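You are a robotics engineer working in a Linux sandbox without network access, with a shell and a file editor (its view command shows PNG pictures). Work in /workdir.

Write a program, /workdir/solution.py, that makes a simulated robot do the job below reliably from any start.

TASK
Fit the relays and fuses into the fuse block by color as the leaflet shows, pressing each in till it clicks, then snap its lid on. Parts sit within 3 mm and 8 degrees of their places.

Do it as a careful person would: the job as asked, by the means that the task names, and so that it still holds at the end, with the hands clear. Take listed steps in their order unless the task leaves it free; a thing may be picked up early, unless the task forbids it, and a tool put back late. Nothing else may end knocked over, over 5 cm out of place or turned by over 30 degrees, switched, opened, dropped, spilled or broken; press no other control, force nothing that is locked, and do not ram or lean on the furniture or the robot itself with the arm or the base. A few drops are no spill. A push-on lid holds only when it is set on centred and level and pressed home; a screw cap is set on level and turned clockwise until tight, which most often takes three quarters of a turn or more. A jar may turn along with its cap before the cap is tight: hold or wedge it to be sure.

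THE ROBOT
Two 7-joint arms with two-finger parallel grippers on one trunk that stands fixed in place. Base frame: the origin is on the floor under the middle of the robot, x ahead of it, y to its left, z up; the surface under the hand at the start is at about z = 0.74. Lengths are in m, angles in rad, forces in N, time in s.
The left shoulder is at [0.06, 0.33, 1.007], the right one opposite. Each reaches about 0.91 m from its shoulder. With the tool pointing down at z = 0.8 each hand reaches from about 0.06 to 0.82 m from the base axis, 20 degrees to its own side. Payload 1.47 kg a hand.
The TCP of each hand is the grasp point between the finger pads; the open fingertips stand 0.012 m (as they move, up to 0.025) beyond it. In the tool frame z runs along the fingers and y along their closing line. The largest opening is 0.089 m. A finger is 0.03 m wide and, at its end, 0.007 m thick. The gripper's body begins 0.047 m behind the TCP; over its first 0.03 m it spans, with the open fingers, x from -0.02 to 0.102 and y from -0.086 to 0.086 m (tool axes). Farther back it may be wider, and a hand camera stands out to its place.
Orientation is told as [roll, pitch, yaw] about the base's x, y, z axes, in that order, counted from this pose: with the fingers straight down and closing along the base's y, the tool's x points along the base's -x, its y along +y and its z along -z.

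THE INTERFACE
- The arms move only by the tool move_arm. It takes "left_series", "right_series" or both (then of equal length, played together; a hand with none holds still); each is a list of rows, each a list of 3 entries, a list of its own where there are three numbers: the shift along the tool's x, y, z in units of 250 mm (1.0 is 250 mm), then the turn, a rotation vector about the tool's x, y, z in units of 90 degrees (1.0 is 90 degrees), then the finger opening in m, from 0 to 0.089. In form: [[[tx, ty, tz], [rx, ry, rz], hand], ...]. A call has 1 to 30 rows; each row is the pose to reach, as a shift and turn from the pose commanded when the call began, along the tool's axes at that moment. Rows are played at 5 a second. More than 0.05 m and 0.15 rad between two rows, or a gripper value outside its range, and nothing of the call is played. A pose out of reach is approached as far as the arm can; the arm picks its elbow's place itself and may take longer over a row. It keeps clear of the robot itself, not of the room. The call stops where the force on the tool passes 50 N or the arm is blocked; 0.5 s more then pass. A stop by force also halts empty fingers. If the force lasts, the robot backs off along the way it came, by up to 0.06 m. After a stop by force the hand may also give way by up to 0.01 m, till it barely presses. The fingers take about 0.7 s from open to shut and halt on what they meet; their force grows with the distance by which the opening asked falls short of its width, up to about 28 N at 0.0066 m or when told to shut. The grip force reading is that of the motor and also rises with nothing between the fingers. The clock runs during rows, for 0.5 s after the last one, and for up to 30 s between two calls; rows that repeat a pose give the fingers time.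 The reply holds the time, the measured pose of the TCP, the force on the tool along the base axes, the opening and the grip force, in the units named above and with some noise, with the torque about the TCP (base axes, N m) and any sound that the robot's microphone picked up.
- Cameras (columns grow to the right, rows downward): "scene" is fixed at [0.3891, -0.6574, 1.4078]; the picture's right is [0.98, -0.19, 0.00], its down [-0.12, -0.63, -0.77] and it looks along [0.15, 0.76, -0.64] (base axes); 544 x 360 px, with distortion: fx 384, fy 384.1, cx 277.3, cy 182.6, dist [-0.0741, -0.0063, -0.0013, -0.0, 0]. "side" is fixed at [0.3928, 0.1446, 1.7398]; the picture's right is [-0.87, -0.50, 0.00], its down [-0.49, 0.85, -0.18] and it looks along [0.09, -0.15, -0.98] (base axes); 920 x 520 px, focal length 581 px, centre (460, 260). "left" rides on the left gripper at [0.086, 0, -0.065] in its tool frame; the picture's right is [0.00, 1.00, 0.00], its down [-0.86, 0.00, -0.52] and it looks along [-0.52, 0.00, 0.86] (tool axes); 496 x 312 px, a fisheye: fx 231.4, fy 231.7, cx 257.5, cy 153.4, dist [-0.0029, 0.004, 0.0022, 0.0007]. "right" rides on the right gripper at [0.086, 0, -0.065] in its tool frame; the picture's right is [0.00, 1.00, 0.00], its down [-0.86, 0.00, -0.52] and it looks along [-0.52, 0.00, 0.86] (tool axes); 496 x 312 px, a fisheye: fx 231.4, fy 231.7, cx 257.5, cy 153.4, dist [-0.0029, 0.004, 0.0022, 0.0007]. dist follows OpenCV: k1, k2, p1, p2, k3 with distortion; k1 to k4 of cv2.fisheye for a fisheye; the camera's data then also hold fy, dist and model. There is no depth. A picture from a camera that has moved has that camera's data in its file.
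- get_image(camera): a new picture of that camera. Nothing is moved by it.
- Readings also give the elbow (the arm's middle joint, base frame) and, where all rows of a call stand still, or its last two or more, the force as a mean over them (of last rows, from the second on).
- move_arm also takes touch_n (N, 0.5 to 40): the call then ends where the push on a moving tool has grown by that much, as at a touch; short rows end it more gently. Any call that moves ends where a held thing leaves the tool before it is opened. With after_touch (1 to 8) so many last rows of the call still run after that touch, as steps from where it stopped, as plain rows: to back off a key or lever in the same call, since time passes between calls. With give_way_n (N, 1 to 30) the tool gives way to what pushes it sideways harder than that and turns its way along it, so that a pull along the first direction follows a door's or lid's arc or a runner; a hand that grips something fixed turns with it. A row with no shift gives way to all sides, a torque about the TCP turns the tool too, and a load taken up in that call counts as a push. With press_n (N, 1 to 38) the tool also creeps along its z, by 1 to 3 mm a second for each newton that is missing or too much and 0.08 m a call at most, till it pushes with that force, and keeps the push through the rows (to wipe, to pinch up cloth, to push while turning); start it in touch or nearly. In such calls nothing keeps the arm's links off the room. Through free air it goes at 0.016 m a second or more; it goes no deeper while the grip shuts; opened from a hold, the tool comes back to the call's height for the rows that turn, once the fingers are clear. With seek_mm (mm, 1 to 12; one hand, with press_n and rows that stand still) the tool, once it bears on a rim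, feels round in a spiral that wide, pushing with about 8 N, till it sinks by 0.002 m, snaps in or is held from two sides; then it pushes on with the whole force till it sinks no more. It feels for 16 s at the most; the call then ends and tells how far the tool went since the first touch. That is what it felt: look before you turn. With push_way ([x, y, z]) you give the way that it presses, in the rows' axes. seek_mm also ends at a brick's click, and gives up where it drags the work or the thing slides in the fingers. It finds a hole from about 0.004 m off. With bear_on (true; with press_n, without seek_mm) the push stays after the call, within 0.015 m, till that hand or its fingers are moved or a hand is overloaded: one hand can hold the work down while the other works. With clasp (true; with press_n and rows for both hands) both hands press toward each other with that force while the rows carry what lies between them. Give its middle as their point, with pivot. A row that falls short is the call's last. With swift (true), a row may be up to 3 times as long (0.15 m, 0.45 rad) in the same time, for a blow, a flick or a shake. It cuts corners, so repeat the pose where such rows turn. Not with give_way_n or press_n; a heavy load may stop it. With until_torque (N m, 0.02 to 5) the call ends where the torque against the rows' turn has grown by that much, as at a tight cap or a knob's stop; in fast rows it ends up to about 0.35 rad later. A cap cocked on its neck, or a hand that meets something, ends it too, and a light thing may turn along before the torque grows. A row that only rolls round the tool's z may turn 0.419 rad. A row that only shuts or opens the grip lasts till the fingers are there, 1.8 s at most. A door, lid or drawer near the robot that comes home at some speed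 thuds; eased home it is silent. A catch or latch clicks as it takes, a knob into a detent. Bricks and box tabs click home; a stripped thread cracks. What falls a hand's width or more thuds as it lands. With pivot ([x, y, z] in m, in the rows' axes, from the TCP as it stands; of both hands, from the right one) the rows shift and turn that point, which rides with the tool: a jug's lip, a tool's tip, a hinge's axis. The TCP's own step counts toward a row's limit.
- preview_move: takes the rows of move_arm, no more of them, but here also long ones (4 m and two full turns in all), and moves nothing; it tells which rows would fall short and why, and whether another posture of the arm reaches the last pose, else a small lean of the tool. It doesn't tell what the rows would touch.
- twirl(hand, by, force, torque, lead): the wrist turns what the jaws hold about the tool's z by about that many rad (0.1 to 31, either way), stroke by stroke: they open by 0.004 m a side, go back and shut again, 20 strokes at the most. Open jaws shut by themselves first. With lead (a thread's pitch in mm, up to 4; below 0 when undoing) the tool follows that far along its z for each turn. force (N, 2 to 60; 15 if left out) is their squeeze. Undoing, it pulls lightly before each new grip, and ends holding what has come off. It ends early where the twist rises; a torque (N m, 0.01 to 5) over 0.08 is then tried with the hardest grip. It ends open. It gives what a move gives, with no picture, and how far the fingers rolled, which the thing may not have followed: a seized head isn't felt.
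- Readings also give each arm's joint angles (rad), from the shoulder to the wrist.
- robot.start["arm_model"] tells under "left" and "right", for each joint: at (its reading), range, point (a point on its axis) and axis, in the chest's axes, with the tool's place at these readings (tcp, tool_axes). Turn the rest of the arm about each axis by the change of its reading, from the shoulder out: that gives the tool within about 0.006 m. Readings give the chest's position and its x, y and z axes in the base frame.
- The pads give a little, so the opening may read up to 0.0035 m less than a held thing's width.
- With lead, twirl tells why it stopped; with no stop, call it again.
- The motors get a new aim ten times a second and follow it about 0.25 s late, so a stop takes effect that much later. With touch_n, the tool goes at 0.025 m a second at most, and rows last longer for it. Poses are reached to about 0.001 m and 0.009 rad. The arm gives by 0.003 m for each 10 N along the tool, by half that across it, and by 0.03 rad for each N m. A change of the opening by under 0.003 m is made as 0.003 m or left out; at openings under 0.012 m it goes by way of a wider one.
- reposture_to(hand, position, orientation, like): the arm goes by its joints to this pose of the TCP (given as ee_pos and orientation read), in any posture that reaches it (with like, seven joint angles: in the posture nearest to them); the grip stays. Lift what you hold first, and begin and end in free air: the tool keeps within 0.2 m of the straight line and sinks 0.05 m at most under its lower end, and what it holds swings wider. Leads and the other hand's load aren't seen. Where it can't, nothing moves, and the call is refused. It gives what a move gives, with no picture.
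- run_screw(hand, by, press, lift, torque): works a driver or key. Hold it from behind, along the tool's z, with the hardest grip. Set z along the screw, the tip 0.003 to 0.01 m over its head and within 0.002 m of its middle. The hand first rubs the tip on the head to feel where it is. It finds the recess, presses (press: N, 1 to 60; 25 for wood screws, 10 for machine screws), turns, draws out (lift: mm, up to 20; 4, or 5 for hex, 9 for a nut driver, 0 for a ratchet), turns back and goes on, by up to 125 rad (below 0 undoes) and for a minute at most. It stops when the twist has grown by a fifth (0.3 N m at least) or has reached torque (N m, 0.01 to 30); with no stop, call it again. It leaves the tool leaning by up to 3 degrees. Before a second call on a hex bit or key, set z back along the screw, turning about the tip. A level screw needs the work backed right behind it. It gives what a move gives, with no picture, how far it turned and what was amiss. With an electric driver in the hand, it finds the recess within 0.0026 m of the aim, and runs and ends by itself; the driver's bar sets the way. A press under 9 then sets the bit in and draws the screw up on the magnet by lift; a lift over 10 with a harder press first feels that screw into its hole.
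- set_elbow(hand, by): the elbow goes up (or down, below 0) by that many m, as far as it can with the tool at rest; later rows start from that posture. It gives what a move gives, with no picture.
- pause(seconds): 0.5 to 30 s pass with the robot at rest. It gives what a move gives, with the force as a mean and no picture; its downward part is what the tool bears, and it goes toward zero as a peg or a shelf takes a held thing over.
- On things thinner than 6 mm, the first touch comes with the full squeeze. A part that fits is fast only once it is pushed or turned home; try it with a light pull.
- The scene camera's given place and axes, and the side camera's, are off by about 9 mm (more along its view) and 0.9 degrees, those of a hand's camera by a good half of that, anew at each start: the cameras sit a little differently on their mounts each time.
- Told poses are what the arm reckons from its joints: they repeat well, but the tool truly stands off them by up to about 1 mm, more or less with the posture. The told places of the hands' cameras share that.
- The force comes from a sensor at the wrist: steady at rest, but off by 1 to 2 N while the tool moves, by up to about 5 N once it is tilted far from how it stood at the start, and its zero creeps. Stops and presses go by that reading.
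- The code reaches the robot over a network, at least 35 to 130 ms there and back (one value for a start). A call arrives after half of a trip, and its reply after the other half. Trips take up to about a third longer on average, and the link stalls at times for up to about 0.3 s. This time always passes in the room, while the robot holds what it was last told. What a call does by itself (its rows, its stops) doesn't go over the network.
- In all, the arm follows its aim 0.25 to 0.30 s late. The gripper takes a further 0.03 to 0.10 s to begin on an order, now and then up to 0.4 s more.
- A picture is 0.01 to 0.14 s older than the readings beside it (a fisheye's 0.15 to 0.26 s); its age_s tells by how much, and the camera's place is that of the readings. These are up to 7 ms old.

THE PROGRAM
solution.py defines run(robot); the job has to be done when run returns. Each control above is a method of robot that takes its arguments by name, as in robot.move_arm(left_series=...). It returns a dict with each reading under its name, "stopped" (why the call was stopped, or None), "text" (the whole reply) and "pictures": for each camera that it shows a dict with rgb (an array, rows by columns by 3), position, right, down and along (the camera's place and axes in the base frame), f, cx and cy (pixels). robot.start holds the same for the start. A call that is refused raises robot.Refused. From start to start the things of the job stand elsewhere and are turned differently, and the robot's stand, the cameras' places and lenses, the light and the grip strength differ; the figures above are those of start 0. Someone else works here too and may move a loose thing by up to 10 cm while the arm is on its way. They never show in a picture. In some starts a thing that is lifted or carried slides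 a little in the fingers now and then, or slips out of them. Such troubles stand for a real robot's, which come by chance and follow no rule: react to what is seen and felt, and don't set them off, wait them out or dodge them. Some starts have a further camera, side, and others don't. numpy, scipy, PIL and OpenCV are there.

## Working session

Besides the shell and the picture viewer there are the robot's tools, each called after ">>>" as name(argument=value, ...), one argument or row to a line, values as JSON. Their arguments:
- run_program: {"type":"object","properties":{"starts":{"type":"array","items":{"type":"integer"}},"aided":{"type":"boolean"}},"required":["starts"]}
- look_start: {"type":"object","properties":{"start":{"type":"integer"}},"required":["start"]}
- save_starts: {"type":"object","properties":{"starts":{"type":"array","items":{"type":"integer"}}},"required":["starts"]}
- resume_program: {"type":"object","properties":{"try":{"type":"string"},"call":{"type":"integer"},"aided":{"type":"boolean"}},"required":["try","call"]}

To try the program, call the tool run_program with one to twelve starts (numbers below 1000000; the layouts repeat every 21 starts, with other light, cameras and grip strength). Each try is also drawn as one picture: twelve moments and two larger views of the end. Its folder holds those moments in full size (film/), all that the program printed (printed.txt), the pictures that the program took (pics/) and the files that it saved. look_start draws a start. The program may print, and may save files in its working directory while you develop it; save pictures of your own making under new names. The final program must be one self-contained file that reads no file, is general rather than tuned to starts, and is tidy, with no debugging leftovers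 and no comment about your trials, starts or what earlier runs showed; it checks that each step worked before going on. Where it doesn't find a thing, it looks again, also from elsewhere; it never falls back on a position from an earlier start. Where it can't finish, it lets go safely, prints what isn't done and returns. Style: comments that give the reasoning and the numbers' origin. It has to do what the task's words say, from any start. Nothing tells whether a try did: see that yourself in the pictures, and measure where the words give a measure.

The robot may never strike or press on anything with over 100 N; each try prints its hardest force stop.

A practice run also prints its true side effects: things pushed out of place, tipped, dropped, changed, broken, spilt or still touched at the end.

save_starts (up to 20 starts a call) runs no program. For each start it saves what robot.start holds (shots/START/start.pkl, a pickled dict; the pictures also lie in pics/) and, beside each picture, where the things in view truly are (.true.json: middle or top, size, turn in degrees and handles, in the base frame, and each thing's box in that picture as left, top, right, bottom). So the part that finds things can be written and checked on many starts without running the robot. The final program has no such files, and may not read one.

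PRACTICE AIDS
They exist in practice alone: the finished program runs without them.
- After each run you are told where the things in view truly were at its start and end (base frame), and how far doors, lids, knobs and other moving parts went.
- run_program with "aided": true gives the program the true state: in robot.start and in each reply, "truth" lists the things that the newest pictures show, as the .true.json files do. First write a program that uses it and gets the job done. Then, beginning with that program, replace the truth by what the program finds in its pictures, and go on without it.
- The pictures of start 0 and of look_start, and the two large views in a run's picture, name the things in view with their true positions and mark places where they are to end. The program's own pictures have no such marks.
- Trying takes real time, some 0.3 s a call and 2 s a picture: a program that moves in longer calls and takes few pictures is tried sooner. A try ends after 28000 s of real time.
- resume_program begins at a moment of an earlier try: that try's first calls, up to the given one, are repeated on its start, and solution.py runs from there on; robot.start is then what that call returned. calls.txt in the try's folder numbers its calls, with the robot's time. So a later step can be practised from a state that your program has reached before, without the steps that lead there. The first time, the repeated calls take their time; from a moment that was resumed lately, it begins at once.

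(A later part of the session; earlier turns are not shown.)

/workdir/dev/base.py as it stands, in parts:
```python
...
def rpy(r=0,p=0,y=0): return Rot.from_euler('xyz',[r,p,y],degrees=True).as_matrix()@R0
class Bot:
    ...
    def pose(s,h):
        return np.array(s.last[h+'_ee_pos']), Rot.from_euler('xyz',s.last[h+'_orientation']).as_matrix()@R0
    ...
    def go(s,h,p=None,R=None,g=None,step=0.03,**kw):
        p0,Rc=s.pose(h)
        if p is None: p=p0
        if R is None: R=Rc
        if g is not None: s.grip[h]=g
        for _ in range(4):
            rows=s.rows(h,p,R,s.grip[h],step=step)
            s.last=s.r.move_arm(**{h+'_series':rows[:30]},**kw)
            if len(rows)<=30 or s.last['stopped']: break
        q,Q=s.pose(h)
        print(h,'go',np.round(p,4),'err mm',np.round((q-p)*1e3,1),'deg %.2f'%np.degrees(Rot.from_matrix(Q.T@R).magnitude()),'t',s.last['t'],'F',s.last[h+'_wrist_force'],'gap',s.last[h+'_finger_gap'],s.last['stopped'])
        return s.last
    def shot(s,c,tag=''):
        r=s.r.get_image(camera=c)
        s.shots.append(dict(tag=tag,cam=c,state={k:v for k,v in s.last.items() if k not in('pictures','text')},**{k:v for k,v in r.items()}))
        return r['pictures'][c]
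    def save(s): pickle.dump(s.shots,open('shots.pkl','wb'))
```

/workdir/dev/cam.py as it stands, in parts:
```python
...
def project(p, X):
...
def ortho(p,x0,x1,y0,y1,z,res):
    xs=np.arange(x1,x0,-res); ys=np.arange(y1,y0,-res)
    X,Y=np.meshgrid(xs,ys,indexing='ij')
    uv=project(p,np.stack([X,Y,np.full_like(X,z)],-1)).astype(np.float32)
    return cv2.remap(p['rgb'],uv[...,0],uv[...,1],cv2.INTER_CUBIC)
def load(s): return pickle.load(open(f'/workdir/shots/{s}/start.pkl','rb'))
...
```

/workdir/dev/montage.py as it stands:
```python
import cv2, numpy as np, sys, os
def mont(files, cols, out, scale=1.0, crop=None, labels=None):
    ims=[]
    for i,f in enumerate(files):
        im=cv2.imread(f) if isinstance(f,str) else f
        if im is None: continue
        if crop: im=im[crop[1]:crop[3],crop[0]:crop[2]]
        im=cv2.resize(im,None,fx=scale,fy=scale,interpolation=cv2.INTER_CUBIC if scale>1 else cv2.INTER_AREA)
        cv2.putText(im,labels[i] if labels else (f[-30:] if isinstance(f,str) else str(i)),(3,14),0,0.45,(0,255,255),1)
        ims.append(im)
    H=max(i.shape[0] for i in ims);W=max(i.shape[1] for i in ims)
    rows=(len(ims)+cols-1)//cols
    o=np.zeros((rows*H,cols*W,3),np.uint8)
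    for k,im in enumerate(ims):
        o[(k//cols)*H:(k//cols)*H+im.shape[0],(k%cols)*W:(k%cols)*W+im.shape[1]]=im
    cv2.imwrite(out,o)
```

View /workdir/view/a.png

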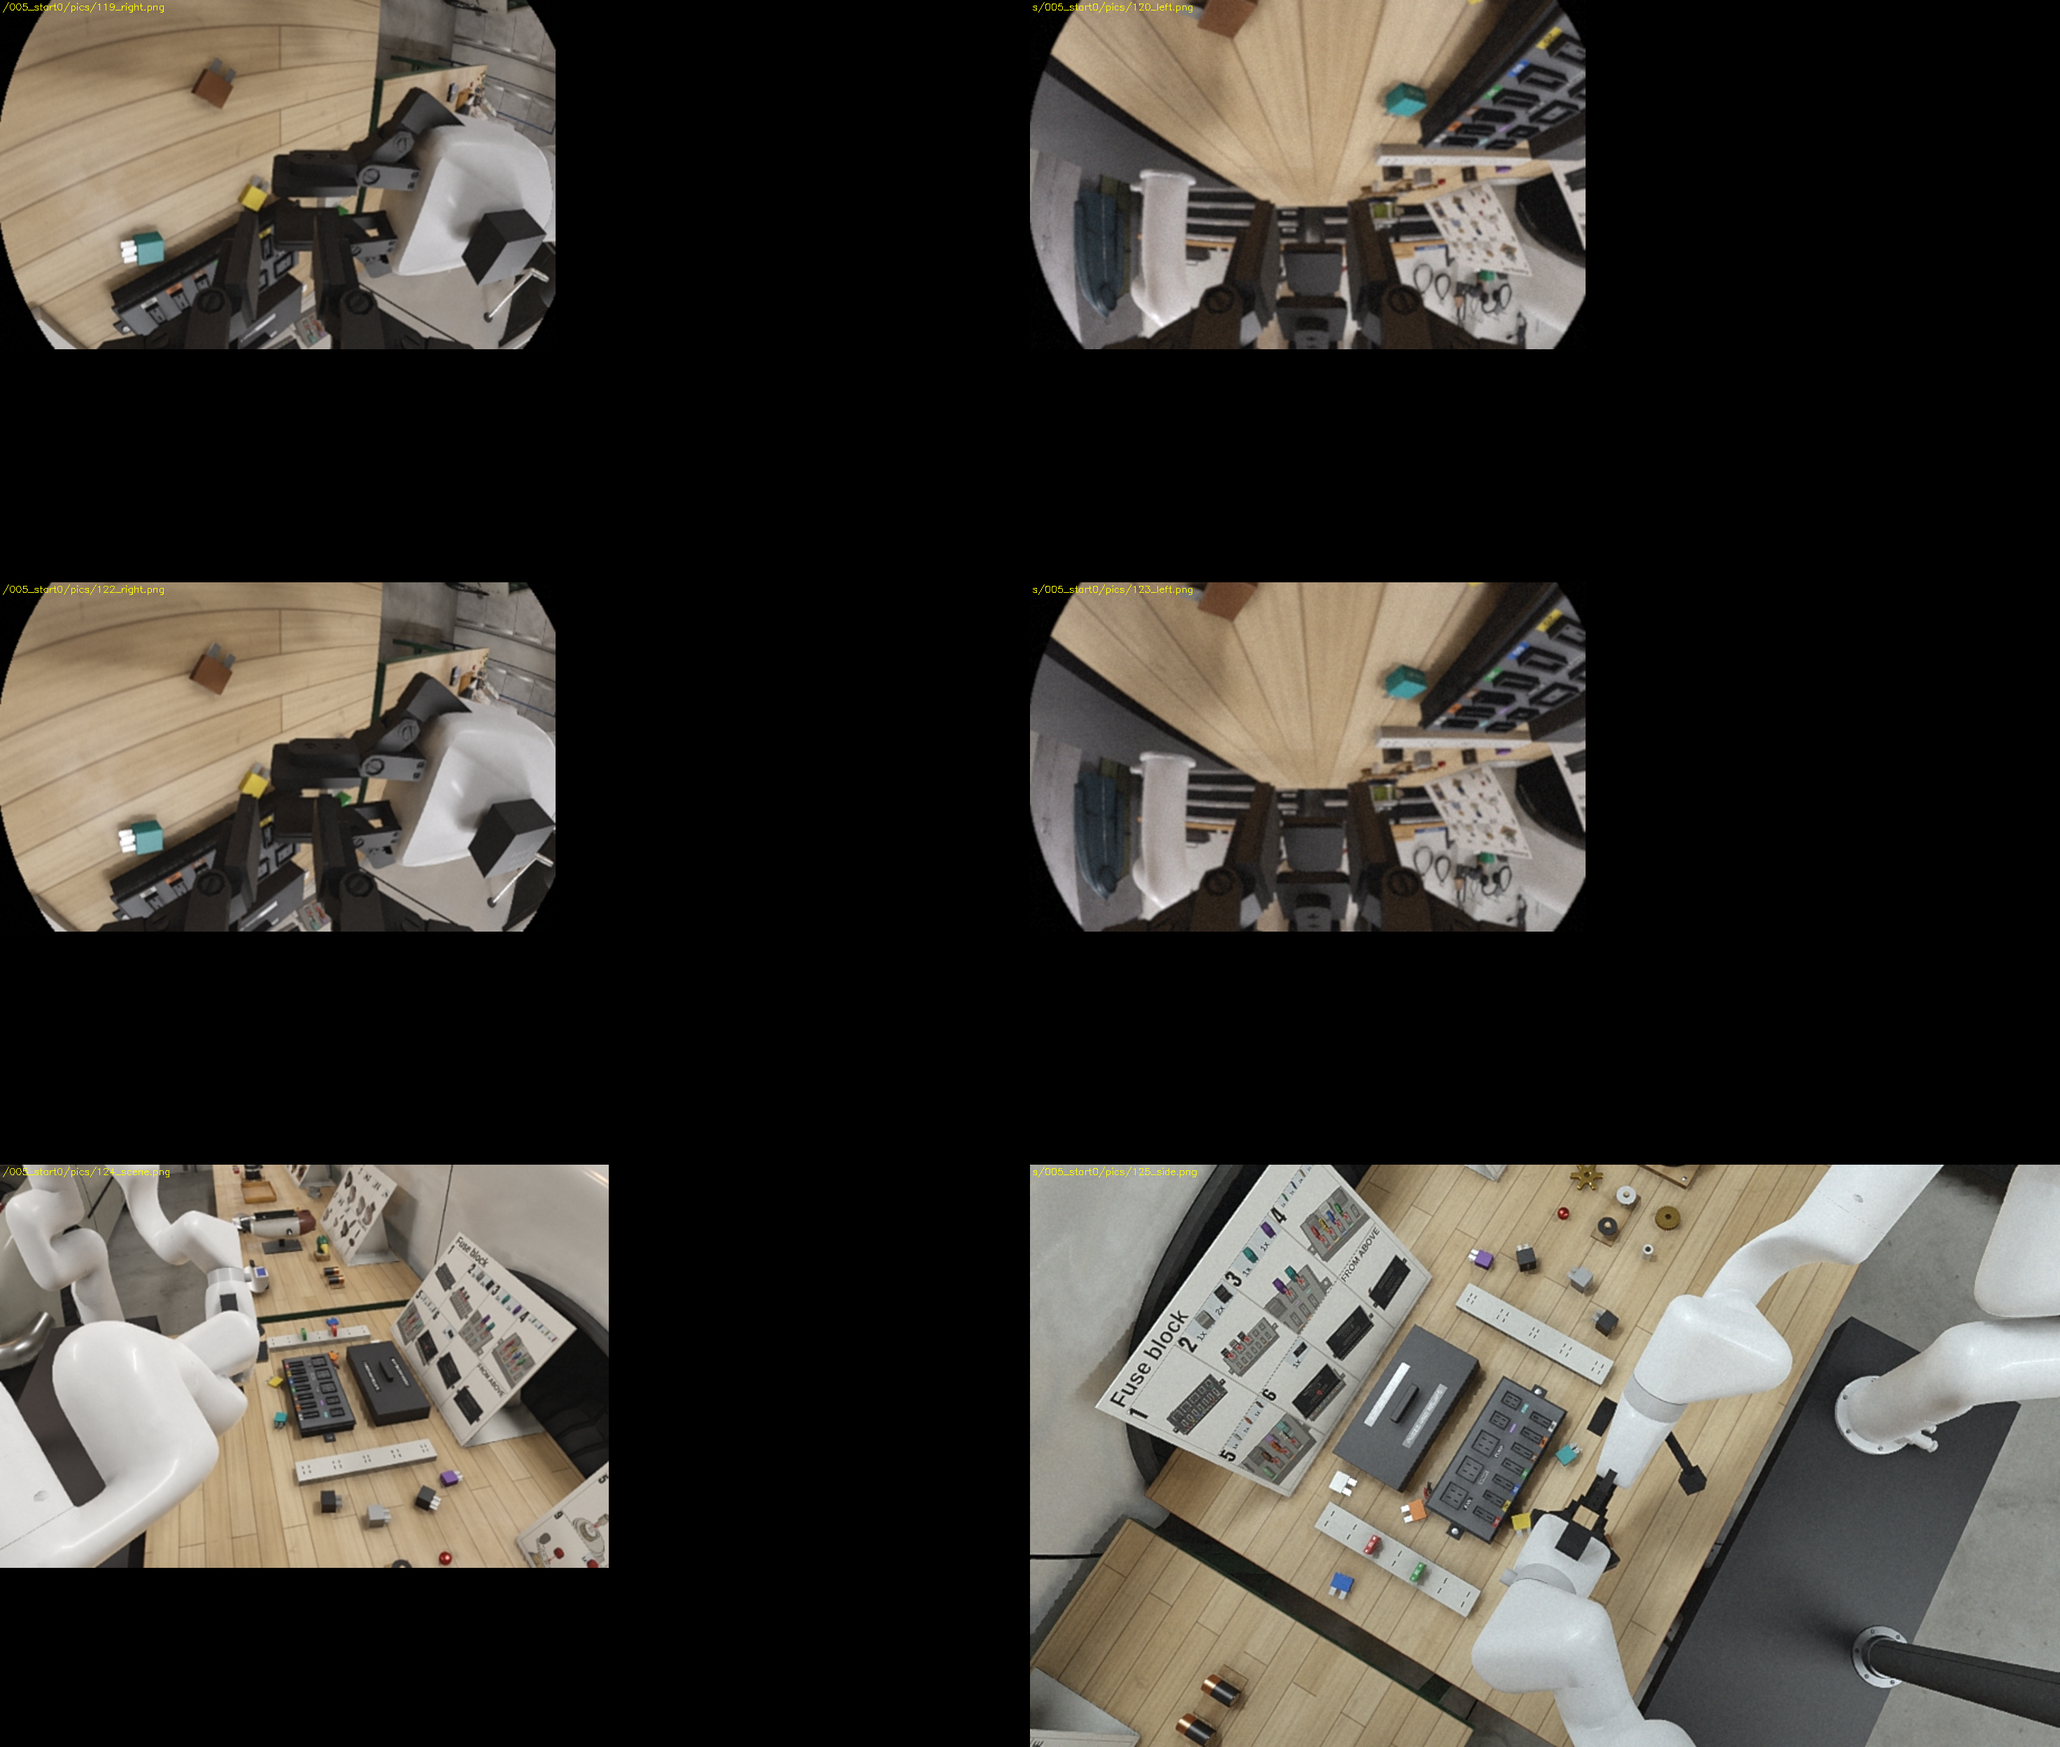

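```bash
cd /workdir; cat > dev/ba.py <<'E'
import sys; sys.path.insert(0,'/workdir/dev')
from cam import *; from montage import *
from scipy.spatial.transform import Rotation as Rot
from scipy.optimize import least_squares
def corrected(p,e):
    C=np.stack([p['right'],p['down'],p['along']],1)
    C2=C@Rot.from_rotvec(e[3:]).as_matrix()
    q=dict(p); q['position']=p['position']+C@e[:3]; q['right'],q['down'],q['along']=C2.T
    return q
if __name__=='__main__':
    S=pickle.load(open('runs/005_start0/shots.pkl','rb'))
    out={}
    for h in('right','left'):
        V=[s['pictures'][h] for s in S if s['cam']==h and s['tag']=='cal']
        e=np.zeros(6)
        for it in range(3):
            # patches round labels (block top) and strip slots
            W=[corrected(p,e) for p in V]
            obs=[];P=[]
            for z,box in((0.770,(0.48,0.61,-0.10,0.16)),(0.757,(0.46,0.74,0.21,0.26)),(0.757,(0.46,0.74,-0.2,-0.15))):
                res=0.0005
                O=[cv2.cvtColor(ortho(p,box[0]-.02,box[1]+.02,box[2]-.02,box[3]+.02,z,res),cv2.COLOR_RGB2GRAY).astype(np.float32) for p in W]
                ref=O[8]
                pts=cv2.goodFeaturesToTrack(cv2.GaussianBlur(ref,(0,0),2),60,0.03,16,blockSize=15).reshape(-1,2).astype(int)
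                for u,v in pts:
                    r=14;m=22 if it==0 else 8
                    if min(u,v)<r+m or u>=ref.shape[1]-r-m or v>=ref.shape[0]-r-m: continue
                    T=ref[v-r:v+r+1,u-r:u+r+1]; ob=[]
                    for k,o in enumerate(O):
                        c=cv2.matchTemplate(o[v-r-m:v+r+m+1,u-r-m:u+r+m+1],T,cv2.TM_CCOEFF_NORMED)
                        j,i=np.unravel_index(c.argmax(),c.shape)
                        if c[j,i]<0.85 or min(i,j)==0 or max(i,j)==2*m: continue
                        di=0.5*(c[j,i-1]-c[j,i+1])/(c[j,i-1]-2*c[j,i]+c[j,i+1]); dj=0.5*(c[j-1,i]-c[j+1,i])/(c[j-1,i]-2*c[j,i]+c[j+1,i])
                        X=np.array([box[1]+.02-(v+j+dj-m)*res,box[3]+.02-(u+i+di-m)*res,z])
                        ob.append((k,*project(W[k],X)))
                    if len(ob)>=6:
                        obs+=[(len(P),*o) for o in ob]; P.append([box[1]+.02-v*res,box[3]+.02-u*res,z])
            obs=np.array(obs);P=np.array(P);pi=obs[:,0].astype(int);vi=obs[:,1].astype(int)
            def f(x):
                Q=x[6:].reshape(-1,3); r=np.zeros((len(obs),2))
                for k,p in enumerate(V):
                    m=vi==k; r[m]=project(corrected(p,x[:6]),Q[pi[m]])-obs[m,2:]
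                return r.ravel()
            sol=least_squares(f,np.r_[e,P.ravel()],loss='cauchy',f_scale=0.4,x_scale=0.001,max_nfev=40)
            e=sol.x[:6]; r=f(sol.x).reshape(-1,2); Q=sol.x[6:].reshape(-1,3)
            print(h,len(P),len(obs),np.round(e*1e3,2),'med',np.median(np.hypot(*r.T)),'z',np.round(np.median(Q[P[:,2]>.76,2]),4),np.round(np.median(Q[P[:,2]<.76,2]),4))
        print([np.round(np.median(r[vi==k],0),2).tolist() for k in range(len(V))])
        out[h]=e
    pickle.dump(out,open('dev/he0.pkl','wb'))
E
time python3 dev/ba.py
```

```text
right 74 723 [ 3.01 -0.38  4.45  4.48 -7.31  2.65] med 0.3593930526835723 z 0.7704 0.7574
right 73 704 [ 3.01 -0.39  4.52  4.4  -7.32  2.99] med 0.3185128069254659 z 0.7705 0.7576
right 72 694 [ 3.02 -0.41  4.58  4.35 -7.38  3.03] med 0.31461421396497935 z 0.7704 0.7576
[[0.09, -0.2], [-0.6, -0.12], [0.06, -0.22], [0.09, -0.02], [0.3, 0.23], [0.09, 0.08], [-0.03, 0.05], [-0.05, 0.01], [-0.13, 0.05], [-0.03, 0.16], [-0.01, -0.15], [0.12, -0.03], [0.21, 0.22], [-0.05, -0.1]]
left 75 692 [ 3.1   3.27 12.49 -5.68  4.    6.95] med 0.41949048838449693 z 0.771 0.7572
left 89 877 [ 3.32  3.36 12.45 -5.38  2.99  7.47] med 0.3426190206998038 z 0.771 0.7574
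left 88 874 [ 3.33  3.37 12.42 -5.34  2.94  7.42] med 0.34840924770797516 z 0.771 0.7574
[[-0.07, -0.32], [-0.3, 0.05], [0.07, -0.01], [0.08, -0.04], [0.01, -0.05], [-0.07, 0.25], [-0.01, 0.02], [0.09, -0.01], [-0.12, -0.11], [0.05, -0.09], [0.24, 0.24], [0.01, 0.22], [0.26, 0.07], [-0.05, 0.02]]
real	0m32.208s
user	0m54.109s
sys	0m0.936s
```

```bash
cd /workdir; cat > dev/meas.py <<'E'
import sys; sys.path.insert(0,'/workdir/dev')
from ba import *
he=pickle.load(open('dev/he0.pkl','rb'))
S5=pickle.load(open('runs/005_start0/shots.pkl','rb')); S4=pickle.load(open('runs/004_start0/shots.pkl','rb'))
def pic(s): return corrected(s['pictures'][s['cam']],he[s['cam']])
def grid(p,x0,x1,y0,y1,z,res,cx=0,cy=0,gamma=0.6,tick=0.01):
    o=ortho(p,x0+cx,x1+cx,y0+cy,y1+cy,z,res)[...,::-1]
    o=(255*(o/255.)**gamma).astype(np.uint8).copy()
    for x in np.arange(np.ceil(x0/tick),x1/tick):
        v=int(round((x1-x*tick)/res)); cv2.putText(o,'%d'%round(x*tick*1e3),(0,v),0,0.35,(0,255,255),1)
        for y in np.arange(np.ceil(y0/tick),y1/tick):
            u=int(round((y1-y*tick)/res)); cv2.drawMarker(o,(u,v),(0,0,255),cv2.MARKER_CROSS,5,1)
    for y in np.arange(np.ceil(y0/tick),y1/tick):
        u=int(round((y1-y*tick)/res)); cv2.putText(o,'%d'%round(y*tick*1e3),(u-8,10),0,0.35,(0,255,255),1)
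    return o
if __name__=='__main__':
    mont([grid(pic(s),-0.07,0.07,-0.145,0.145,0.770,0.0002,0.54,0.03) for s in (S5[1],S5[8])],1,'view/a.png')
E
python3 dev/meas.py
```

```text
(no output)
```

View /workdir/view/a.png

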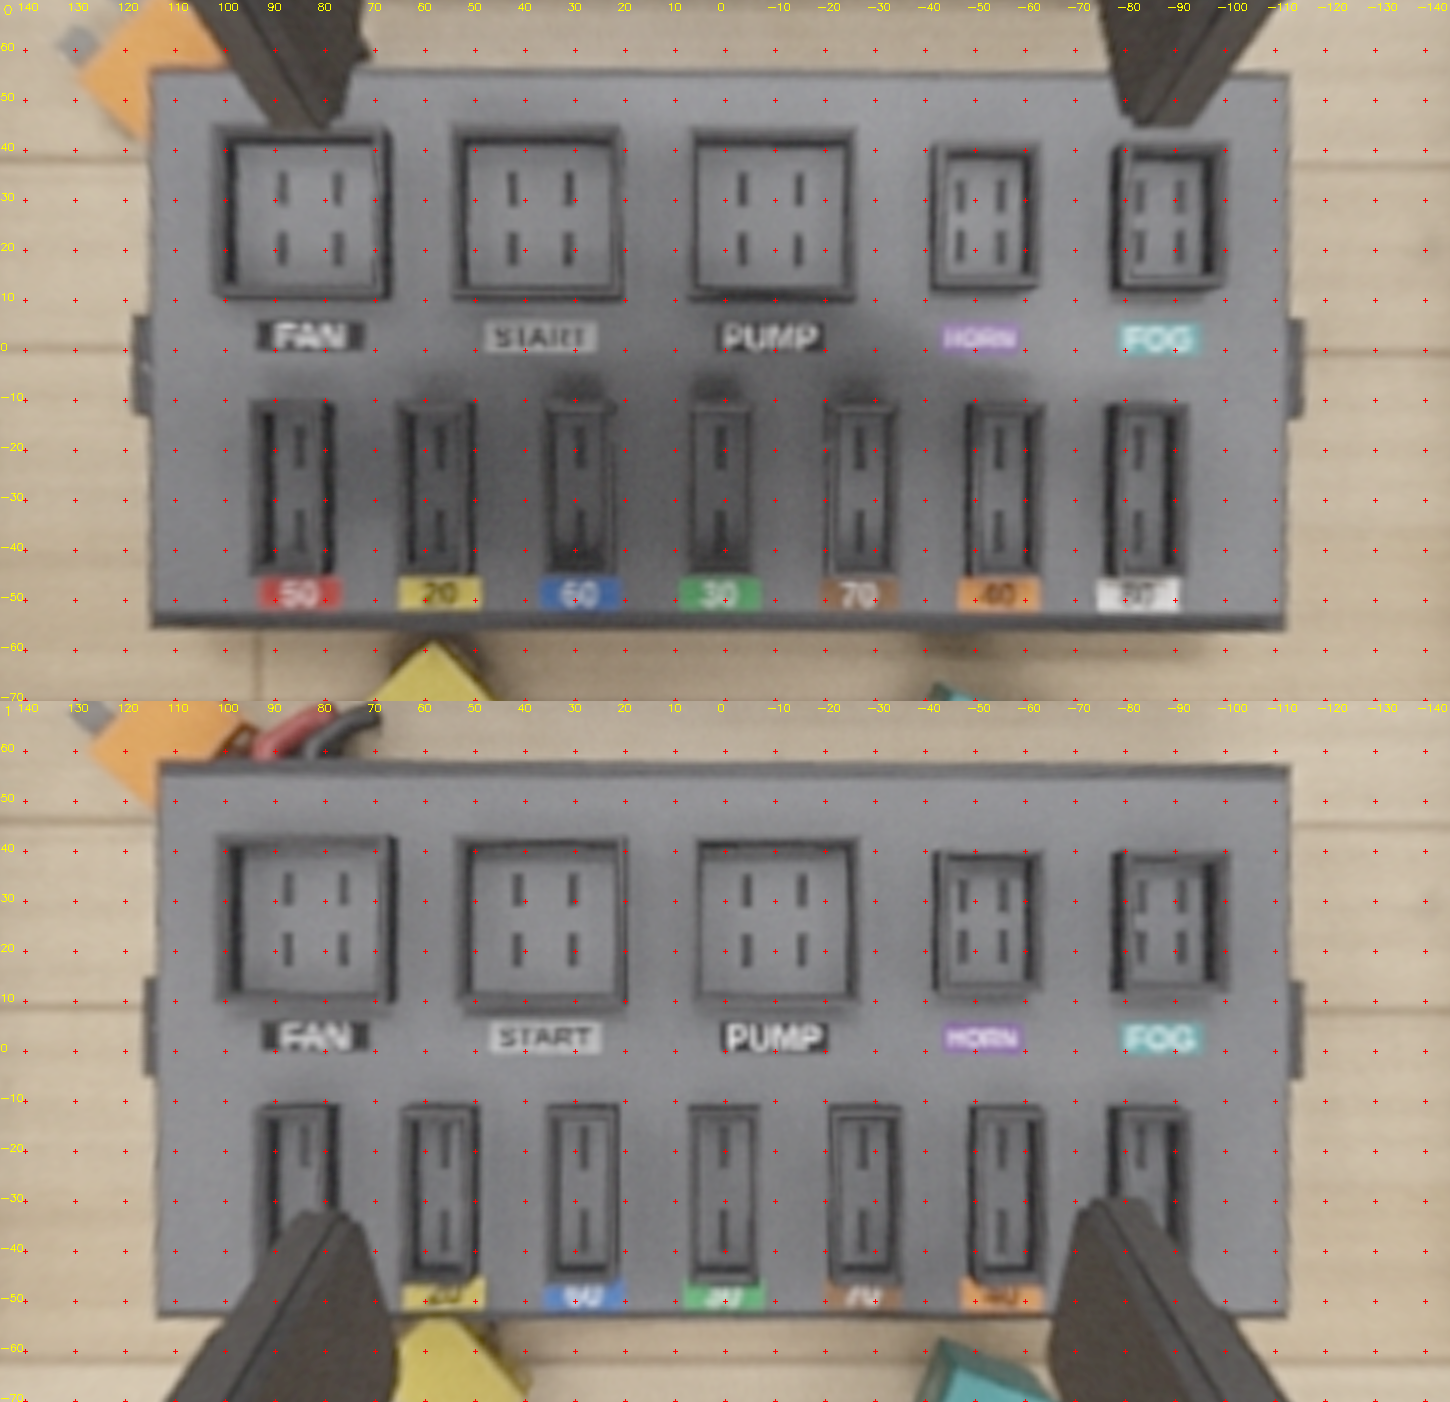

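```bash
cd /workdir; cat >> dev/base.py <<'E'
def tool(z,y):
    z=np.array(z,float)/np.linalg.norm(z); y=np.array(y,float)/np.linalg.norm(y); return np.stack([np.cross(y,z),y,z],1)
def fine(b,h,p,R,g=None):
    import io,contextlib
    with contextlib.redirect_stdout(io.StringIO()):
        b.go(h,p,R,g=g)
        for _ in range(3):
            b.go(h); q,Q=b.pose(h)
            if np.linalg.norm(q-p)<0.00025 and Rot.from_matrix(Q.T@R).magnitude()<0.003: break
            b.go(h,p,R)
def extra(r):
    return [l for l in r['text'].split('\n') if not l.startswith(('t:','left_','right_','chest','left joints','right joints'))]
def down(b,h,d,step=0.001,**kw):
    n=int(np.ceil(abs(d)/step)); rows=[[[0,0,d*k/n/0.25],[0,0,0],b.grip[h]] for k in range(1,n+1)]
    r=b.last=b.r.move_arm(**{h+'_series':rows},**kw)
    return r
def rep(b,h,tag=''):
    r=b.last; print(tag,r[h+'_ee_pos'],'F',r[h+'_wrist_force'],'gap',r[h+'_finger_gap'],r[h+'_grasp_force'],extra(r))
def grip(b,h,g):
    b.grip[h]=g; b.last=b.r.move_arm(**{h+'_series':[[[0,0,0],[0,0,0],g]]*3})
E
cat dev/base.py > solution.py; cat >> solution.py <<'E'
def run(robot):
    b=Bot(robot); h='left'
    fine(b,'right',[0.35,-0.4,1.0],rpy())
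    for g in (0.0,0.015,0.029,0.045,0.06,0.089):
        fine(b,h,[0.38,0.18,0.772],rpy(),g=g); down(b,h,0.025,touch_n=3); rep(b,h,'table %g'%g)
    fine(b,h,[0.45,0.2,0.85],rpy(),g=0.02)
    fine(b,h,[0.633,0.235,0.85],rpy(0,0,90))
    fine(b,h,[0.633,0.235,0.7945],rpy(0,0,90)); grip(b,h,0.0); rep(b,h,'grip')
    for k in range(4): down(b,h,-0.004); rep(b,h,'pull')
    fine(b,h,[0.633,0.235,0.85],rpy(0,0,90)); b.shot(h)
    c=np.array([0.513,0.1145,0.823])
    fine(b,h,c+[0,0,.02],rpy()); b.shot(h)
    for dx,dy in((0,8),(0,4),(0,3),(0,2),(0,-3),(0,-2),(4,0),(3,0),(2,0),(-3,0),(-2,0),(0,1),(0,0)):
        fine(b,h,c+[dx/1e3,dy/1e3,0],rpy()); down(b,h,0.02,touch_n=3); rep(b,h,'probe %d %d'%(dx,dy))
        if (dx,dy)!=(0,0): down(b,h,-0.012,step=0.003)
    b.shot(h)
    for k in range(14):
        down(b,h,0.001); rep(b,h,'push')
        if abs(b.last[h+'_wrist_force'][2])>35: break
    b.shot(h)
    grip(b,h,0.016); down(b,h,-0.03,step=0.01); b.shot(h); b.shot('side'); print([t for t in b.shots[-1].get('truth',b.last.get('truth')) if t['name']=='red fuse'])
    b.save()
E
```

```text
(no output)
```

>>> run_program(
  starts=[0],
  aided=true,
)

```text
start 0: the program ran to its end; ended at 237 s after 233 calls; force stops 0; side effects: none; picture: runs/006_start0/film.png
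truly, at the start (base frame, m): red fuse middle [0.633, 0.235, 0.762], turned 0.0 degrees; yellow fuse middle [0.455, 0.097, 0.744], turned 133.0 degrees; blue fuse middle [0.647, 0.313, 0.744], turned 99.0 degrees; green fuse middle [0.553, 0.235, 0.762], turned 0.0 degrees; brown fuse middle [0.332, 0.065, 0.744], turned 141.0 degrees; orange fuse middle [0.611, 0.163, 0.744], turned 48.0 degrees; white fuse middle [0.728, 0.181, 0.744], turned -176.0 degrees; black relay middle [0.672, -0.282, 0.754], turned -45.0 degrees; grey relay middle [0.577, -0.293, 0.754], turned -8.0 degrees; black relay middle [0.506, -0.249, 0.754], turned -10.0 degrees; purple relay middle [0.735, -0.245, 0.748], turned 6.0 degrees; teal relay middle [0.449, -0.034, 0.748], turned -111.0 degrees; fuse block lid middle [0.7, 0.03, 0.767], turned -90.0 degrees; spacer sleeve middle [0.503, -0.39, 0.751], turned -90.0 degrees; carbon drag washer middle [0.58, -0.393, 0.761], turned -90.0 degrees; decoy wing middle [0.466, 0.6, 0.759], turned -180.0 degrees
truly, at the end (base frame, m): red fuse middle [0.511, 0.114, 0.779], turned -90.0 degrees; yellow fuse middle [0.455, 0.097, 0.744], turned 133.0 degrees; blue fuse middle [0.647, 0.313, 0.744], turned 99.0 degrees; green fuse middle [0.553, 0.235, 0.762], turned 0.0 degrees; brown fuse middle [0.332, 0.065, 0.744], turned 141.0 degrees; orange fuse middle [0.611, 0.163, 0.744], turned 48.0 degrees; white fuse middle [0.728, 0.181, 0.744], turned -176.0 degrees; black relay middle [0.672, -0.282, 0.754], turned -45.0 degrees; grey relay middle [0.577, -0.293, 0.754], turned -8.0 degrees; black relay middle [0.506, -0.249, 0.754], turned -10.0 degrees; purple relay middle [0.735, -0.245, 0.748], turned 6.0 degrees; teal relay middle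 [0.449, -0.034, 0.748], turned -111.0 degrees; fuse block lid middle [0.7, 0.03, 0.767], turned -90.0 degrees; spacer sleeve middle [0.503, -0.39, 0.751], turned -90.0 degrees; main gear middle [0.503, -0.465, 0.744], turned -90.0 degrees; carbon drag washer middle [0.58, -0.393, 0.761], turned -90.0 degrees
0 [0.5155, 0.1147, 0.8233] F [-2.8, 1.0, 2.3] gap 0.0088 27.5 ["stopped in row 3 (left hand): the force on the tool changed by as much as was asked; the commanded pose now lies on the row's line, as far along as the tool got"]
probe 2 0 [0.5143, 0.1143, 0.8181] F [0.0, 0.0, 0.1] gap 0.0088 28.1 ["stopped in row 8 (left hand): the force on the tool changed by as much as was asked; the commanded pose now lies on the row's line, as far along as the tool got"]
probe -3 0 [0.5107, 0.1141, 0.8183] F [0.9, -0.5, 0.7] gap 0.0088 27.9 ["stopped in row 8 (left hand): the force on the tool changed by as much as was asked; the commanded pose now lies on the row's line, as far along as the tool got"]
probe -2 0 [0.5115, 0.1141, 0.8173] F [0.3, -0.2, 0.3] gap 0.0088 28.0 ["stopped in row 9 (left hand): the force on the tool changed by as much as was asked; the commanded pose now lies on the row's line, as far along as the tool got"]
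probe 0 1 [0.5131, 0.1145, 0.8181] F [0.5, -0.4, 0.0] gap 0.0088 27.6 ["stopped in row 7 (left hand): the force on the tool changed by as much as was asked; the commanded pose now lies on the row's line, as far along as the tool got"]
probe 0 0 [0.5128, 0.1142, 0.8182] F [0.4, 0.3, -0.1] gap 0.0088 28.0 ["stopped in row 6 (left hand): the force on the tool changed by as much as was asked; the commanded pose now lies on the row's line, as far along as the tool got"]
push [0.513, 0.1142, 0.8183] F [-0.4, 0.6, 2.1] gap 0.0088 27.7 []
push [0.5128, 0.1142, 0.818] F [-1.4, 0.6, 4.0] gap 0.0088 27.8 []
push [0.5128, 0.1142, 0.818] F [-1.4, 0.8, 5.2] gap 0.0088 27.9 []
push [0.5126, 0.1142, 0.8179] F [-2.2, 1.2, 6.7] gap 0.0088 27.8 []
push [0.5125, 0.1141, 0.8177] F [-3.4, 1.9, 8.7] gap 0.0088 27.9 []
push [0.5126, 0.114, 0.8177] F [-5.9, 2.7, 11.4] gap 0.0088 27.9 []
push [0.5125, 0.1141, 0.8174] F [-5.3, 2.5, 12.2] gap 0.0088 27.3 []
push [0.5125, 0.1141, 0.8174] F [-7.6, 3.6, 15.5] gap 0.0088 27.8 []
push [0.5125, 0.114, 0.8173] F [-8.4, 4.0, 17.4] gap 0.0088 27.5 []
push [0.5124, 0.1141, 0.8122] F [-3.2, 1.7, 6.5] gap 0.0088 28.2 []
push [0.5124, 0.1142, 0.8122] F [-6.3, 3.3, 11.5] gap 0.0088 27.9 []
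push [0.5125, 0.1141, 0.8122] F [-7.2, 3.6, 13.5] gap 0.0088 28.1 []
push [0.5124, 0.1141, 0.8122] F [-8.3, 4.3, 15.6] gap 0.0088 28.2 []
push [0.5124, 0.1141, 0.8122] F [-7.7, 4.0, 17.2] gap 0.0088 28.5 []
[{'name': 'red fuse', 'centre': [0.511, 0.114, 0.779], 'size': [0.009, 0.029, 0.034], 'yaw': -90.0, 'tilt': 0, 'foot_top_z': [0.762, 0.796]}]
```

```bash
cd /workdir; cat runs/006_start0/printed.txt | head -30
```

```text
table 0 [0.3799, 0.1801, 0.7647] F [0.1, 0.0, 0.6] gap 0.0 22.4 ["stopped in row 9 (left hand): the force on the tool changed by as much as was asked; the commanded pose now lies on the row's line, as far along as the tool got"]
table 0.015 [0.3798, 0.1793, 0.766] F [-0.2, 0.0, 0.3] gap 0.0147 0.1 ["stopped in row 8 (left hand): the force on the tool changed by as much as was asked; the commanded pose now lies on the row's line, as far along as the tool got"]
table 0.029 [0.3802, 0.1804, 0.7656] F [-0.2, 0.0, 0.6] gap 0.0288 0.0 ["stopped in row 8 (left hand): the force on the tool changed by as much as was asked; the commanded pose now lies on the row's line, as far along as the tool got"]
table 0.045 [0.3801, 0.1803, 0.7642] F [-0.2, 0.4, 0.6] gap 0.0448 0.0 ["stopped in row 10 (left hand): the force on the tool changed by as much as was asked; the commanded pose now lies on the row's line, as far along as the tool got"]
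table 0.06 [0.3803, 0.1795, 0.7617] F [0.0, -0.1, 0.5] gap 0.06 0.0 ["stopped in row 12 (left hand): the force on the tool changed by as much as was asked; the commanded pose now lies on the row's line, as far along as the tool got"]
table 0.089 [0.3799, 0.1801, 0.7528] F [0.0, 0.1, 0.2] gap 0.0888 0.1 ["stopped in row 22 (left hand): the force on the tool changed by as much as was asked; the commanded pose now lies on the row's line, as far along as the tool got"]
grip [0.6333, 0.2354, 0.7943] F [-0.1, 0.1, 0.0] gap 0.0088 27.8 []
pull [0.6328, 0.2358, 0.7985] F [0.0, -0.2, -0.1] gap 0.0088 27.7 []
pull [0.6327, 0.2357, 0.8029] F [-0.1, -0.1, 0.3] gap 0.0088 27.9 []
pull [0.6329, 0.2358, 0.8062] F [-0.1, -0.1, -0.1] gap 0.0088 28.3 []
pull [0.6325, 0.2351, 0.8102] F [0.0, -0.1, 0.1] gap 0.0088 27.9 []
probe 0 8 [0.5138, 0.1219, 0.8188] F [0.0, 0.0, 0.8] gap 0.0088 28.0 ["stopped in row 7 (left hand): the force on the tool changed by as much as was asked; the commanded pose now lies on the row's line, as far along as the tool got"]
probe 0 4 [0.5134, 0.1186, 0.8234] F [-0.2, -1.3, 0.1] gap 0.0088 28.2 ["stopped in row 3 (left hand): the force on the tool changed by as much as was asked; the commanded pose now lies on the row's line, as far along as the tool got"]
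probe 0 3 [0.5131, 0.1171, 0.8188] F [-0.2, 0.0, 0.3] gap 0.0088 28.1 ["stopped in row 8 (left hand): the force on the tool changed by as much as was asked; the commanded pose now lies on the row's line, as far along as the tool got"]
probe 0 2 [0.5126, 0.1165, 0.8188] F [-0.4, 0.0, 1.0] gap 0.0088 27.8 ["stopped in row 8 (left hand): the force on the tool changed by as much as was asked; the commanded pose now lies on the row's line, as far along as the tool got"]
probe 0 -3 [0.5129, 0.1113, 0.8187] F [0.2, 0.1, 0.6] gap 0.0088 28.1 ["stopped in row 7 (left hand): the force on the tool changed by as much as was asked; the commanded pose now lies on the row's line, as far along as the tool got"]
probe 0 -2 [0.5133, 0.1132, 0.8173] F [0.0, 0.3, 0.6] gap 0.0088 28.1 ["stopped in row 8 (left hand): the force on the tool changed by as much as was asked; the commanded pose now lies on the row's line, as far along as the tool got"]
probe 4 0 [0.5155, 0.114, 0.8233] F [-0.3, -0.1, 0.4] gap 0.0088 27.3 ["stopped in row 3 (left hand): the force on the tool changed by as much as was asked; the commanded pose now lies on the row's line, as far along as the tool got"]
probe 3 0 [0.5155, 0.1147, 0.8233] F [-2.8, 1.0, 2.3] gap 0.0088 27.5 ["stopped in row 3 (left hand): the force on the tool changed by as much as was asked; the commanded pose now lies on the row's line, as far along as the tool got"]
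probe 2 0 [0.5143, 0.1143, 0.8181] F [0.0, 0.0, 0.1] gap 0.0088 28.1 ["stopped in row 8 (left hand): the force on the tool changed by as much as was asked; the commanded pose now lies on the row's line, as far along as the tool got"]
probe -3 0 [0.5107, 0.1141, 0.8183] F [0.9, -0.5, 0.7] gap 0.0088 27.9 ["stopped in row 8 (left hand): the force on the tool changed by as much as was asked; the commanded pose now lies on the row's line, as far along as the tool got"]
probe -2 0 [0.5115, 0.1141, 0.8173] F [0.3, -0.2, 0.3] gap 0.0088 28.0 ["stopped in row 9 (left hand): the force on the tool changed by as much as was asked; the commanded pose now lies on the row's line, as far along as the tool got"]
probe 0 1 [0.5131, 0.1145, 0.8181] F [0.5, -0.4, 0.0] gap 0.0088 27.6 ["stopped in row 7 (left hand): the force on the tool changed by as much as was asked; the commanded pose now lies on the row's line, as far along as the tool got"]
probe 0 0 [0.5128, 0.1142, 0.8182] F [0.4, 0.3, -0.1] gap 0.0088 28.0 ["stopped in row 6 (left hand): the force on the tool changed by as much as was asked; the commanded pose now lies on the row's line, as far along as the tool got"]
push [0.513, 0.1142, 0.8183] F [-0.4, 0.6, 2.1] gap 0.0088 27.7 []
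push [0.5128, 0.1142, 0.818] F [-1.4, 0.6, 4.0] gap 0.0088 27.8 []
push [0.5128, 0.1142, 0.818] F [-1.4, 0.8, 5.2] gap 0.0088 27.9 []
push [0.5126, 0.1142, 0.8179] F [-2.2, 1.2, 6.7] gap 0.0088 27.8 []
push [0.5125, 0.1141, 0.8177] F [-3.4, 1.9, 8.7] gap 0.0088 27.9 []
push [0.5126, 0.114, 0.8177] F [-5.9, 2.7, 11.4] gap 0.0088 27.9 []
```

```bash
cd /workdir; tail -12 runs/006_start0/calls.txt; python3 -c "
import sys,glob; sys.path.insert(0,'dev')
from montage import *
f=sorted(glob.glob('runs/006_start0/pics/*left.png'))[1:]
mont(f,3,'view/a.png',3,(160,100,360,312))
"
```

```text
222 228.5 s move_arm
223 229.3 s move_arm
224 230.1 s move_arm
225 230.9 s move_arm
226 231.8 s move_arm
227 232.6 s move_arm
228 233.4 s move_arm
229 233.5 s get_image
230 235.3 s move_arm
231 236.6 s move_arm
232 236.7 s get_image
233 236.7 s get_image
```

View /workdir/view/a.png

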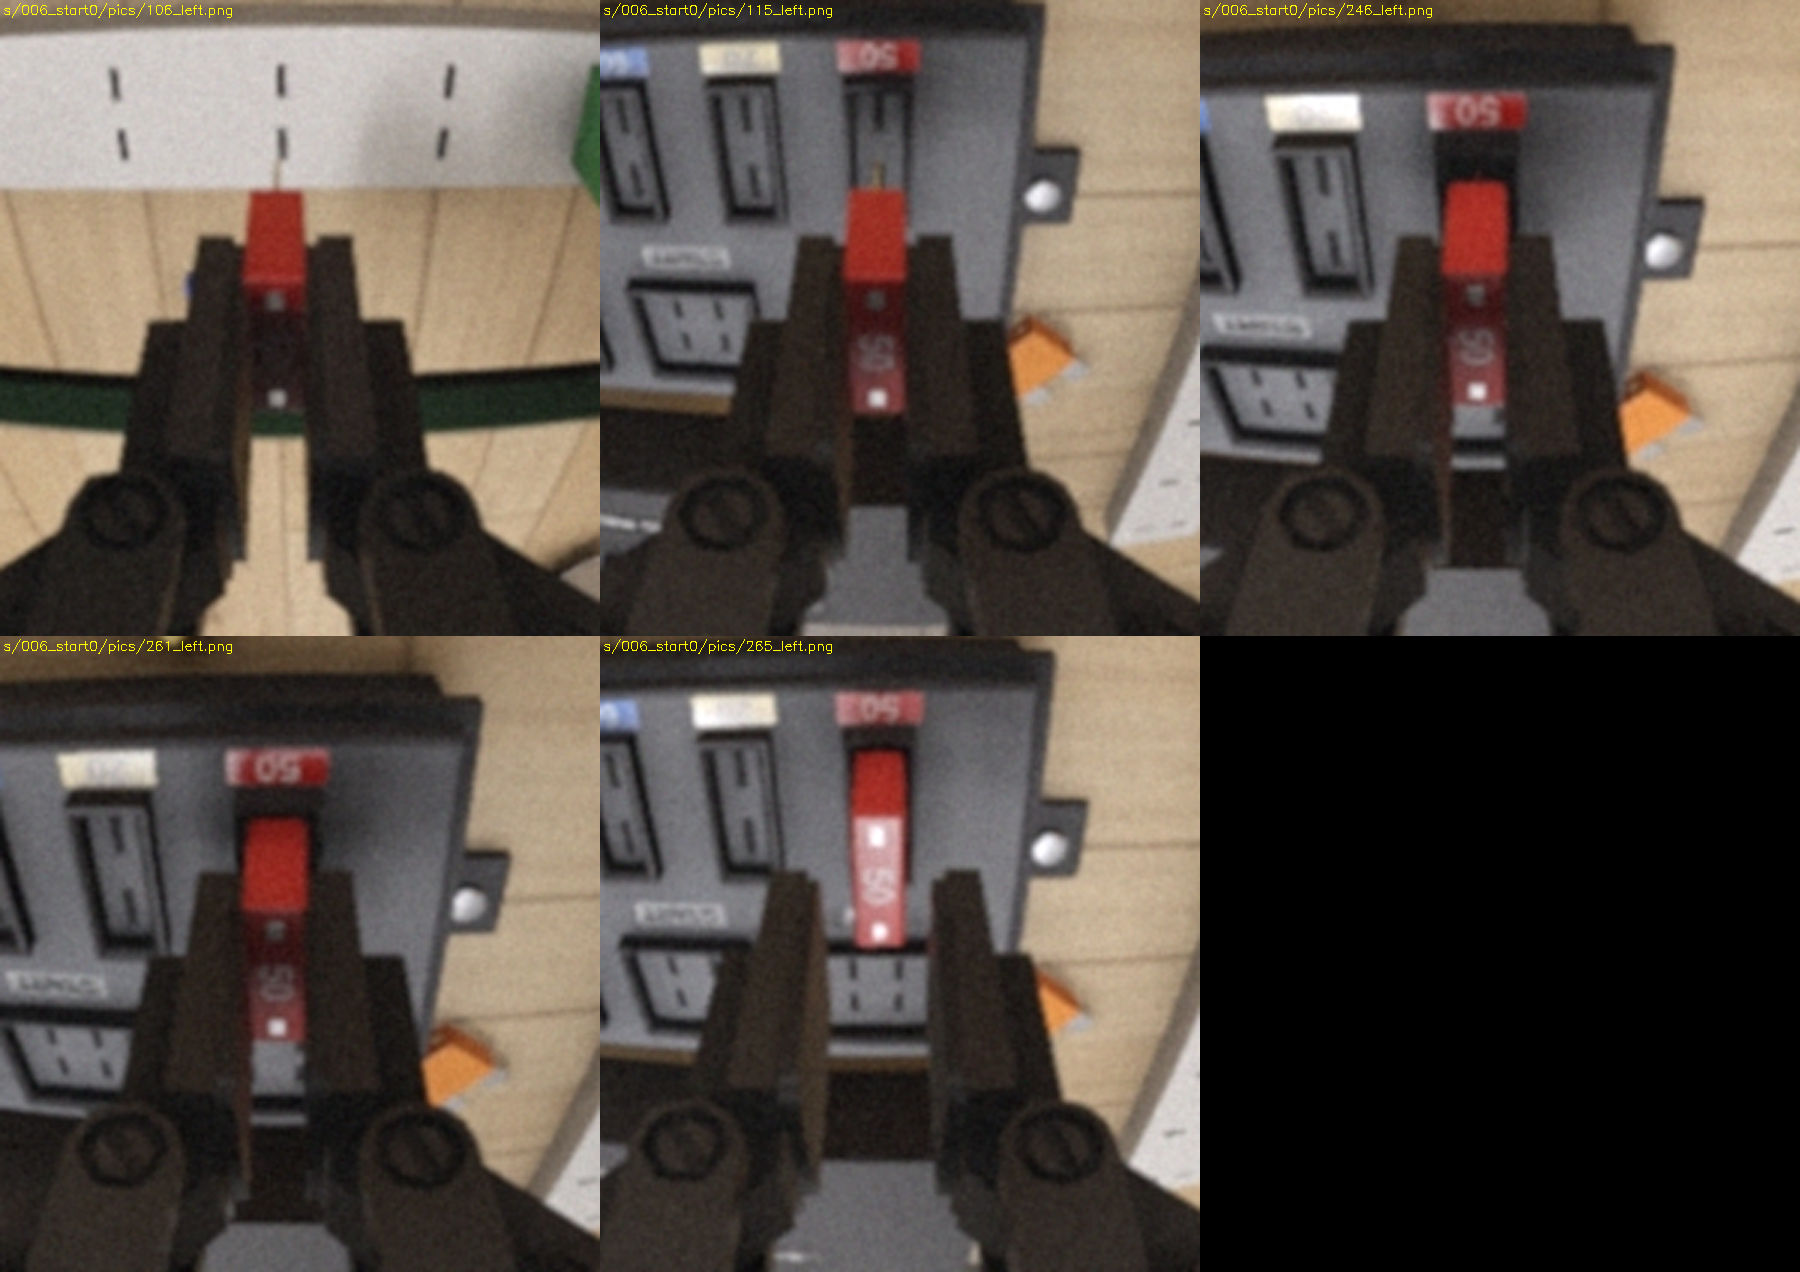

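```bash
cd /workdir; sed -i 's/^def extra(r):/def extra(r):\n    return [l[:70] for l in extra0(r)]\ndef extra0(r):/' dev/base.py; cat >> dev/base.py <<'E'
def nudge(b,h,d,**kw):
    p,R=b.pose(h); v=list(R.T@np.array(d,float)/0.25)
    b.last=b.r.move_arm(**{h+'_series':[[v,[0,0,0],b.grip[h]]]*3},**kw); return b.last
def tru(b,name,c='side'):
    r=b.r.get_image(camera=c); print([(t['centre'],t['yaw'],t['tilt'],t['foot_top_z']) for t in r['truth'] if t['name']==name])
E
cat dev/base.py > solution.py; cat >> solution.py <<'E'
def run(robot):
    b=Bot(robot); h='left'; b.grip[h]=0.0
    for k in range(16):
        F=np.array(b.last[h+'_wrist_force'])
        nudge(b,h,[F[0]*1.5e-4,F[1]*1.5e-4,-0.001]); rep(b,h,'push')
        if b.last[h+'_wrist_force'][2]>40: break
    b.shot(h); tru(b,'red fuse',h)
E
```

```text
(no output)
```

>>> resume_program(
  try="006_start0",
  call=228,
  aided=true,
)

```text
start 0: the program ran to its end; ended at 253 s after 18 calls; force stops 0; side effects: red maxi fuse is still touched; picture: runs/007_start0/film.png
truly, at the start (base frame, m): red fuse middle [0.633, 0.235, 0.762], turned 0.0 degrees; yellow fuse middle [0.455, 0.097, 0.744], turned 133.0 degrees; blue fuse middle [0.647, 0.313, 0.744], turned 99.0 degrees; green fuse middle [0.553, 0.235, 0.762], turned 0.0 degrees; brown fuse middle [0.332, 0.065, 0.744], turned 141.0 degrees; orange fuse middle [0.611, 0.163, 0.744], turned 48.0 degrees; white fuse middle [0.728, 0.181, 0.744], turned -176.0 degrees; black relay middle [0.672, -0.282, 0.754], turned -45.0 degrees; grey relay middle [0.577, -0.293, 0.754], turned -8.0 degrees; black relay middle [0.506, -0.249, 0.754], turned -10.0 degrees; purple relay middle [0.735, -0.245, 0.748], turned 6.0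 degrees; teal relay middle [0.449, -0.034, 0.748], turned -111.0 degrees; fuse block lid middle [0.7, 0.03, 0.767], turned -90.0 degrees; spacer sleeve middle [0.503, -0.39, 0.751], turned -90.0 degrees; carbon drag washer middle [0.58, -0.393, 0.761], turned -90.0 degrees; decoy wing middle [0.466, 0.6, 0.759], turned -180.0 degrees
truly, at the end (base frame, m): red fuse middle [0.511, 0.114, 0.775], turned -90.0 degrees; yellow fuse middle [0.455, 0.097, 0.744], turned 133.0 degrees; blue fuse middle [0.647, 0.313, 0.744], turned 99.0 degrees; green fuse middle [0.553, 0.235, 0.762], turned 0.0 degrees; brown fuse middle [0.332, 0.065, 0.744], turned 141.0 degrees; orange fuse middle [0.611, 0.163, 0.744], turned 48.0 degrees; white fuse middle [0.728, 0.181, 0.744], turned -176.0 degrees; black relay middle [0.672, -0.282, 0.754], turned -45.0 degrees; grey relay middle [0.577, -0.293, 0.754], turned -8.0 degrees; black relay middle [0.506, -0.249, 0.754], turned -10.0 degrees; purple relay middle [0.735, -0.245, 0.748], turned 6.0 degrees; teal relay middle [0.449, -0.034, 0.748], turned -111.0 degrees; fuse block lid middle [0.7, 0.03, 0.767], turned -90.0 degrees; spacer sleeve middle [0.503, -0.39, 0.751], turned -90.0 degrees; main gear middle [0.503, -0.465, 0.744], turned -90.0 degrees; carbon drag washer middle [0.58, -0.393, 0.761], turned -90.0 degrees
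push [0.5124, 0.114, 0.8122] F [-5.5, 3.7, 17.3] gap 0.0088 28.4 []
push [0.5124, 0.1141, 0.8122] F [-6.5, 2.7, 19.0] gap 0.0088 27.5 []
push [0.5123, 0.1142, 0.8122] F [-5.4, 2.9, 20.0] gap 0.0088 27.9 []
push [0.5121, 0.1142, 0.8121] F [-3.6, 2.3, 19.2] gap 0.0088 27.8 []
push [0.512, 0.1142, 0.812] F [-2.8, 1.9, 20.2] gap 0.0088 27.9 []
push [0.5119, 0.1145, 0.8082] F [0.7, -0.6, 13.7] gap 0.0088 28.2 ['heard: snap']
push [0.5119, 0.1145, 0.8081] F [-0.3, -0.4, 15.6] gap 0.0088 28.0 []
push [0.512, 0.1144, 0.8081] F [-1.2, 1.4, 17.5] gap 0.0088 27.4 []
push [0.512, 0.1144, 0.8081] F [-1.9, 1.6, 20.0] gap 0.0088 28.1 []
push [0.5121, 0.1145, 0.8081] F [-2.8, 1.0, 21.4] gap 0.0088 28.3 []
push [0.5121, 0.1145, 0.8081] F [-1.6, 0.4, 22.3] gap 0.0088 27.8 []
push [0.5121, 0.1145, 0.808] F [-2.8, 1.2, 24.4] gap 0.0088 28.1 []
push [0.5121, 0.1145, 0.808] F [-1.4, 0.8, 25.4] gap 0.0088 27.6 []
push [0.5121, 0.1145, 0.8079] F [-2.4, 1.0, 27.4] gap 0.0088 28.1 []
push [0.5121, 0.1145, 0.8079] F [-3.7, 1.8, 29.2] gap 0.0088 28.3 []
push [0.512, 0.1145, 0.8078] F [-2.5, 1.5, 30.5] gap 0.0088 28.0 []
[([0.511, 0.114, 0.775], -90.0, 0, [0.758, 0.792])]
```

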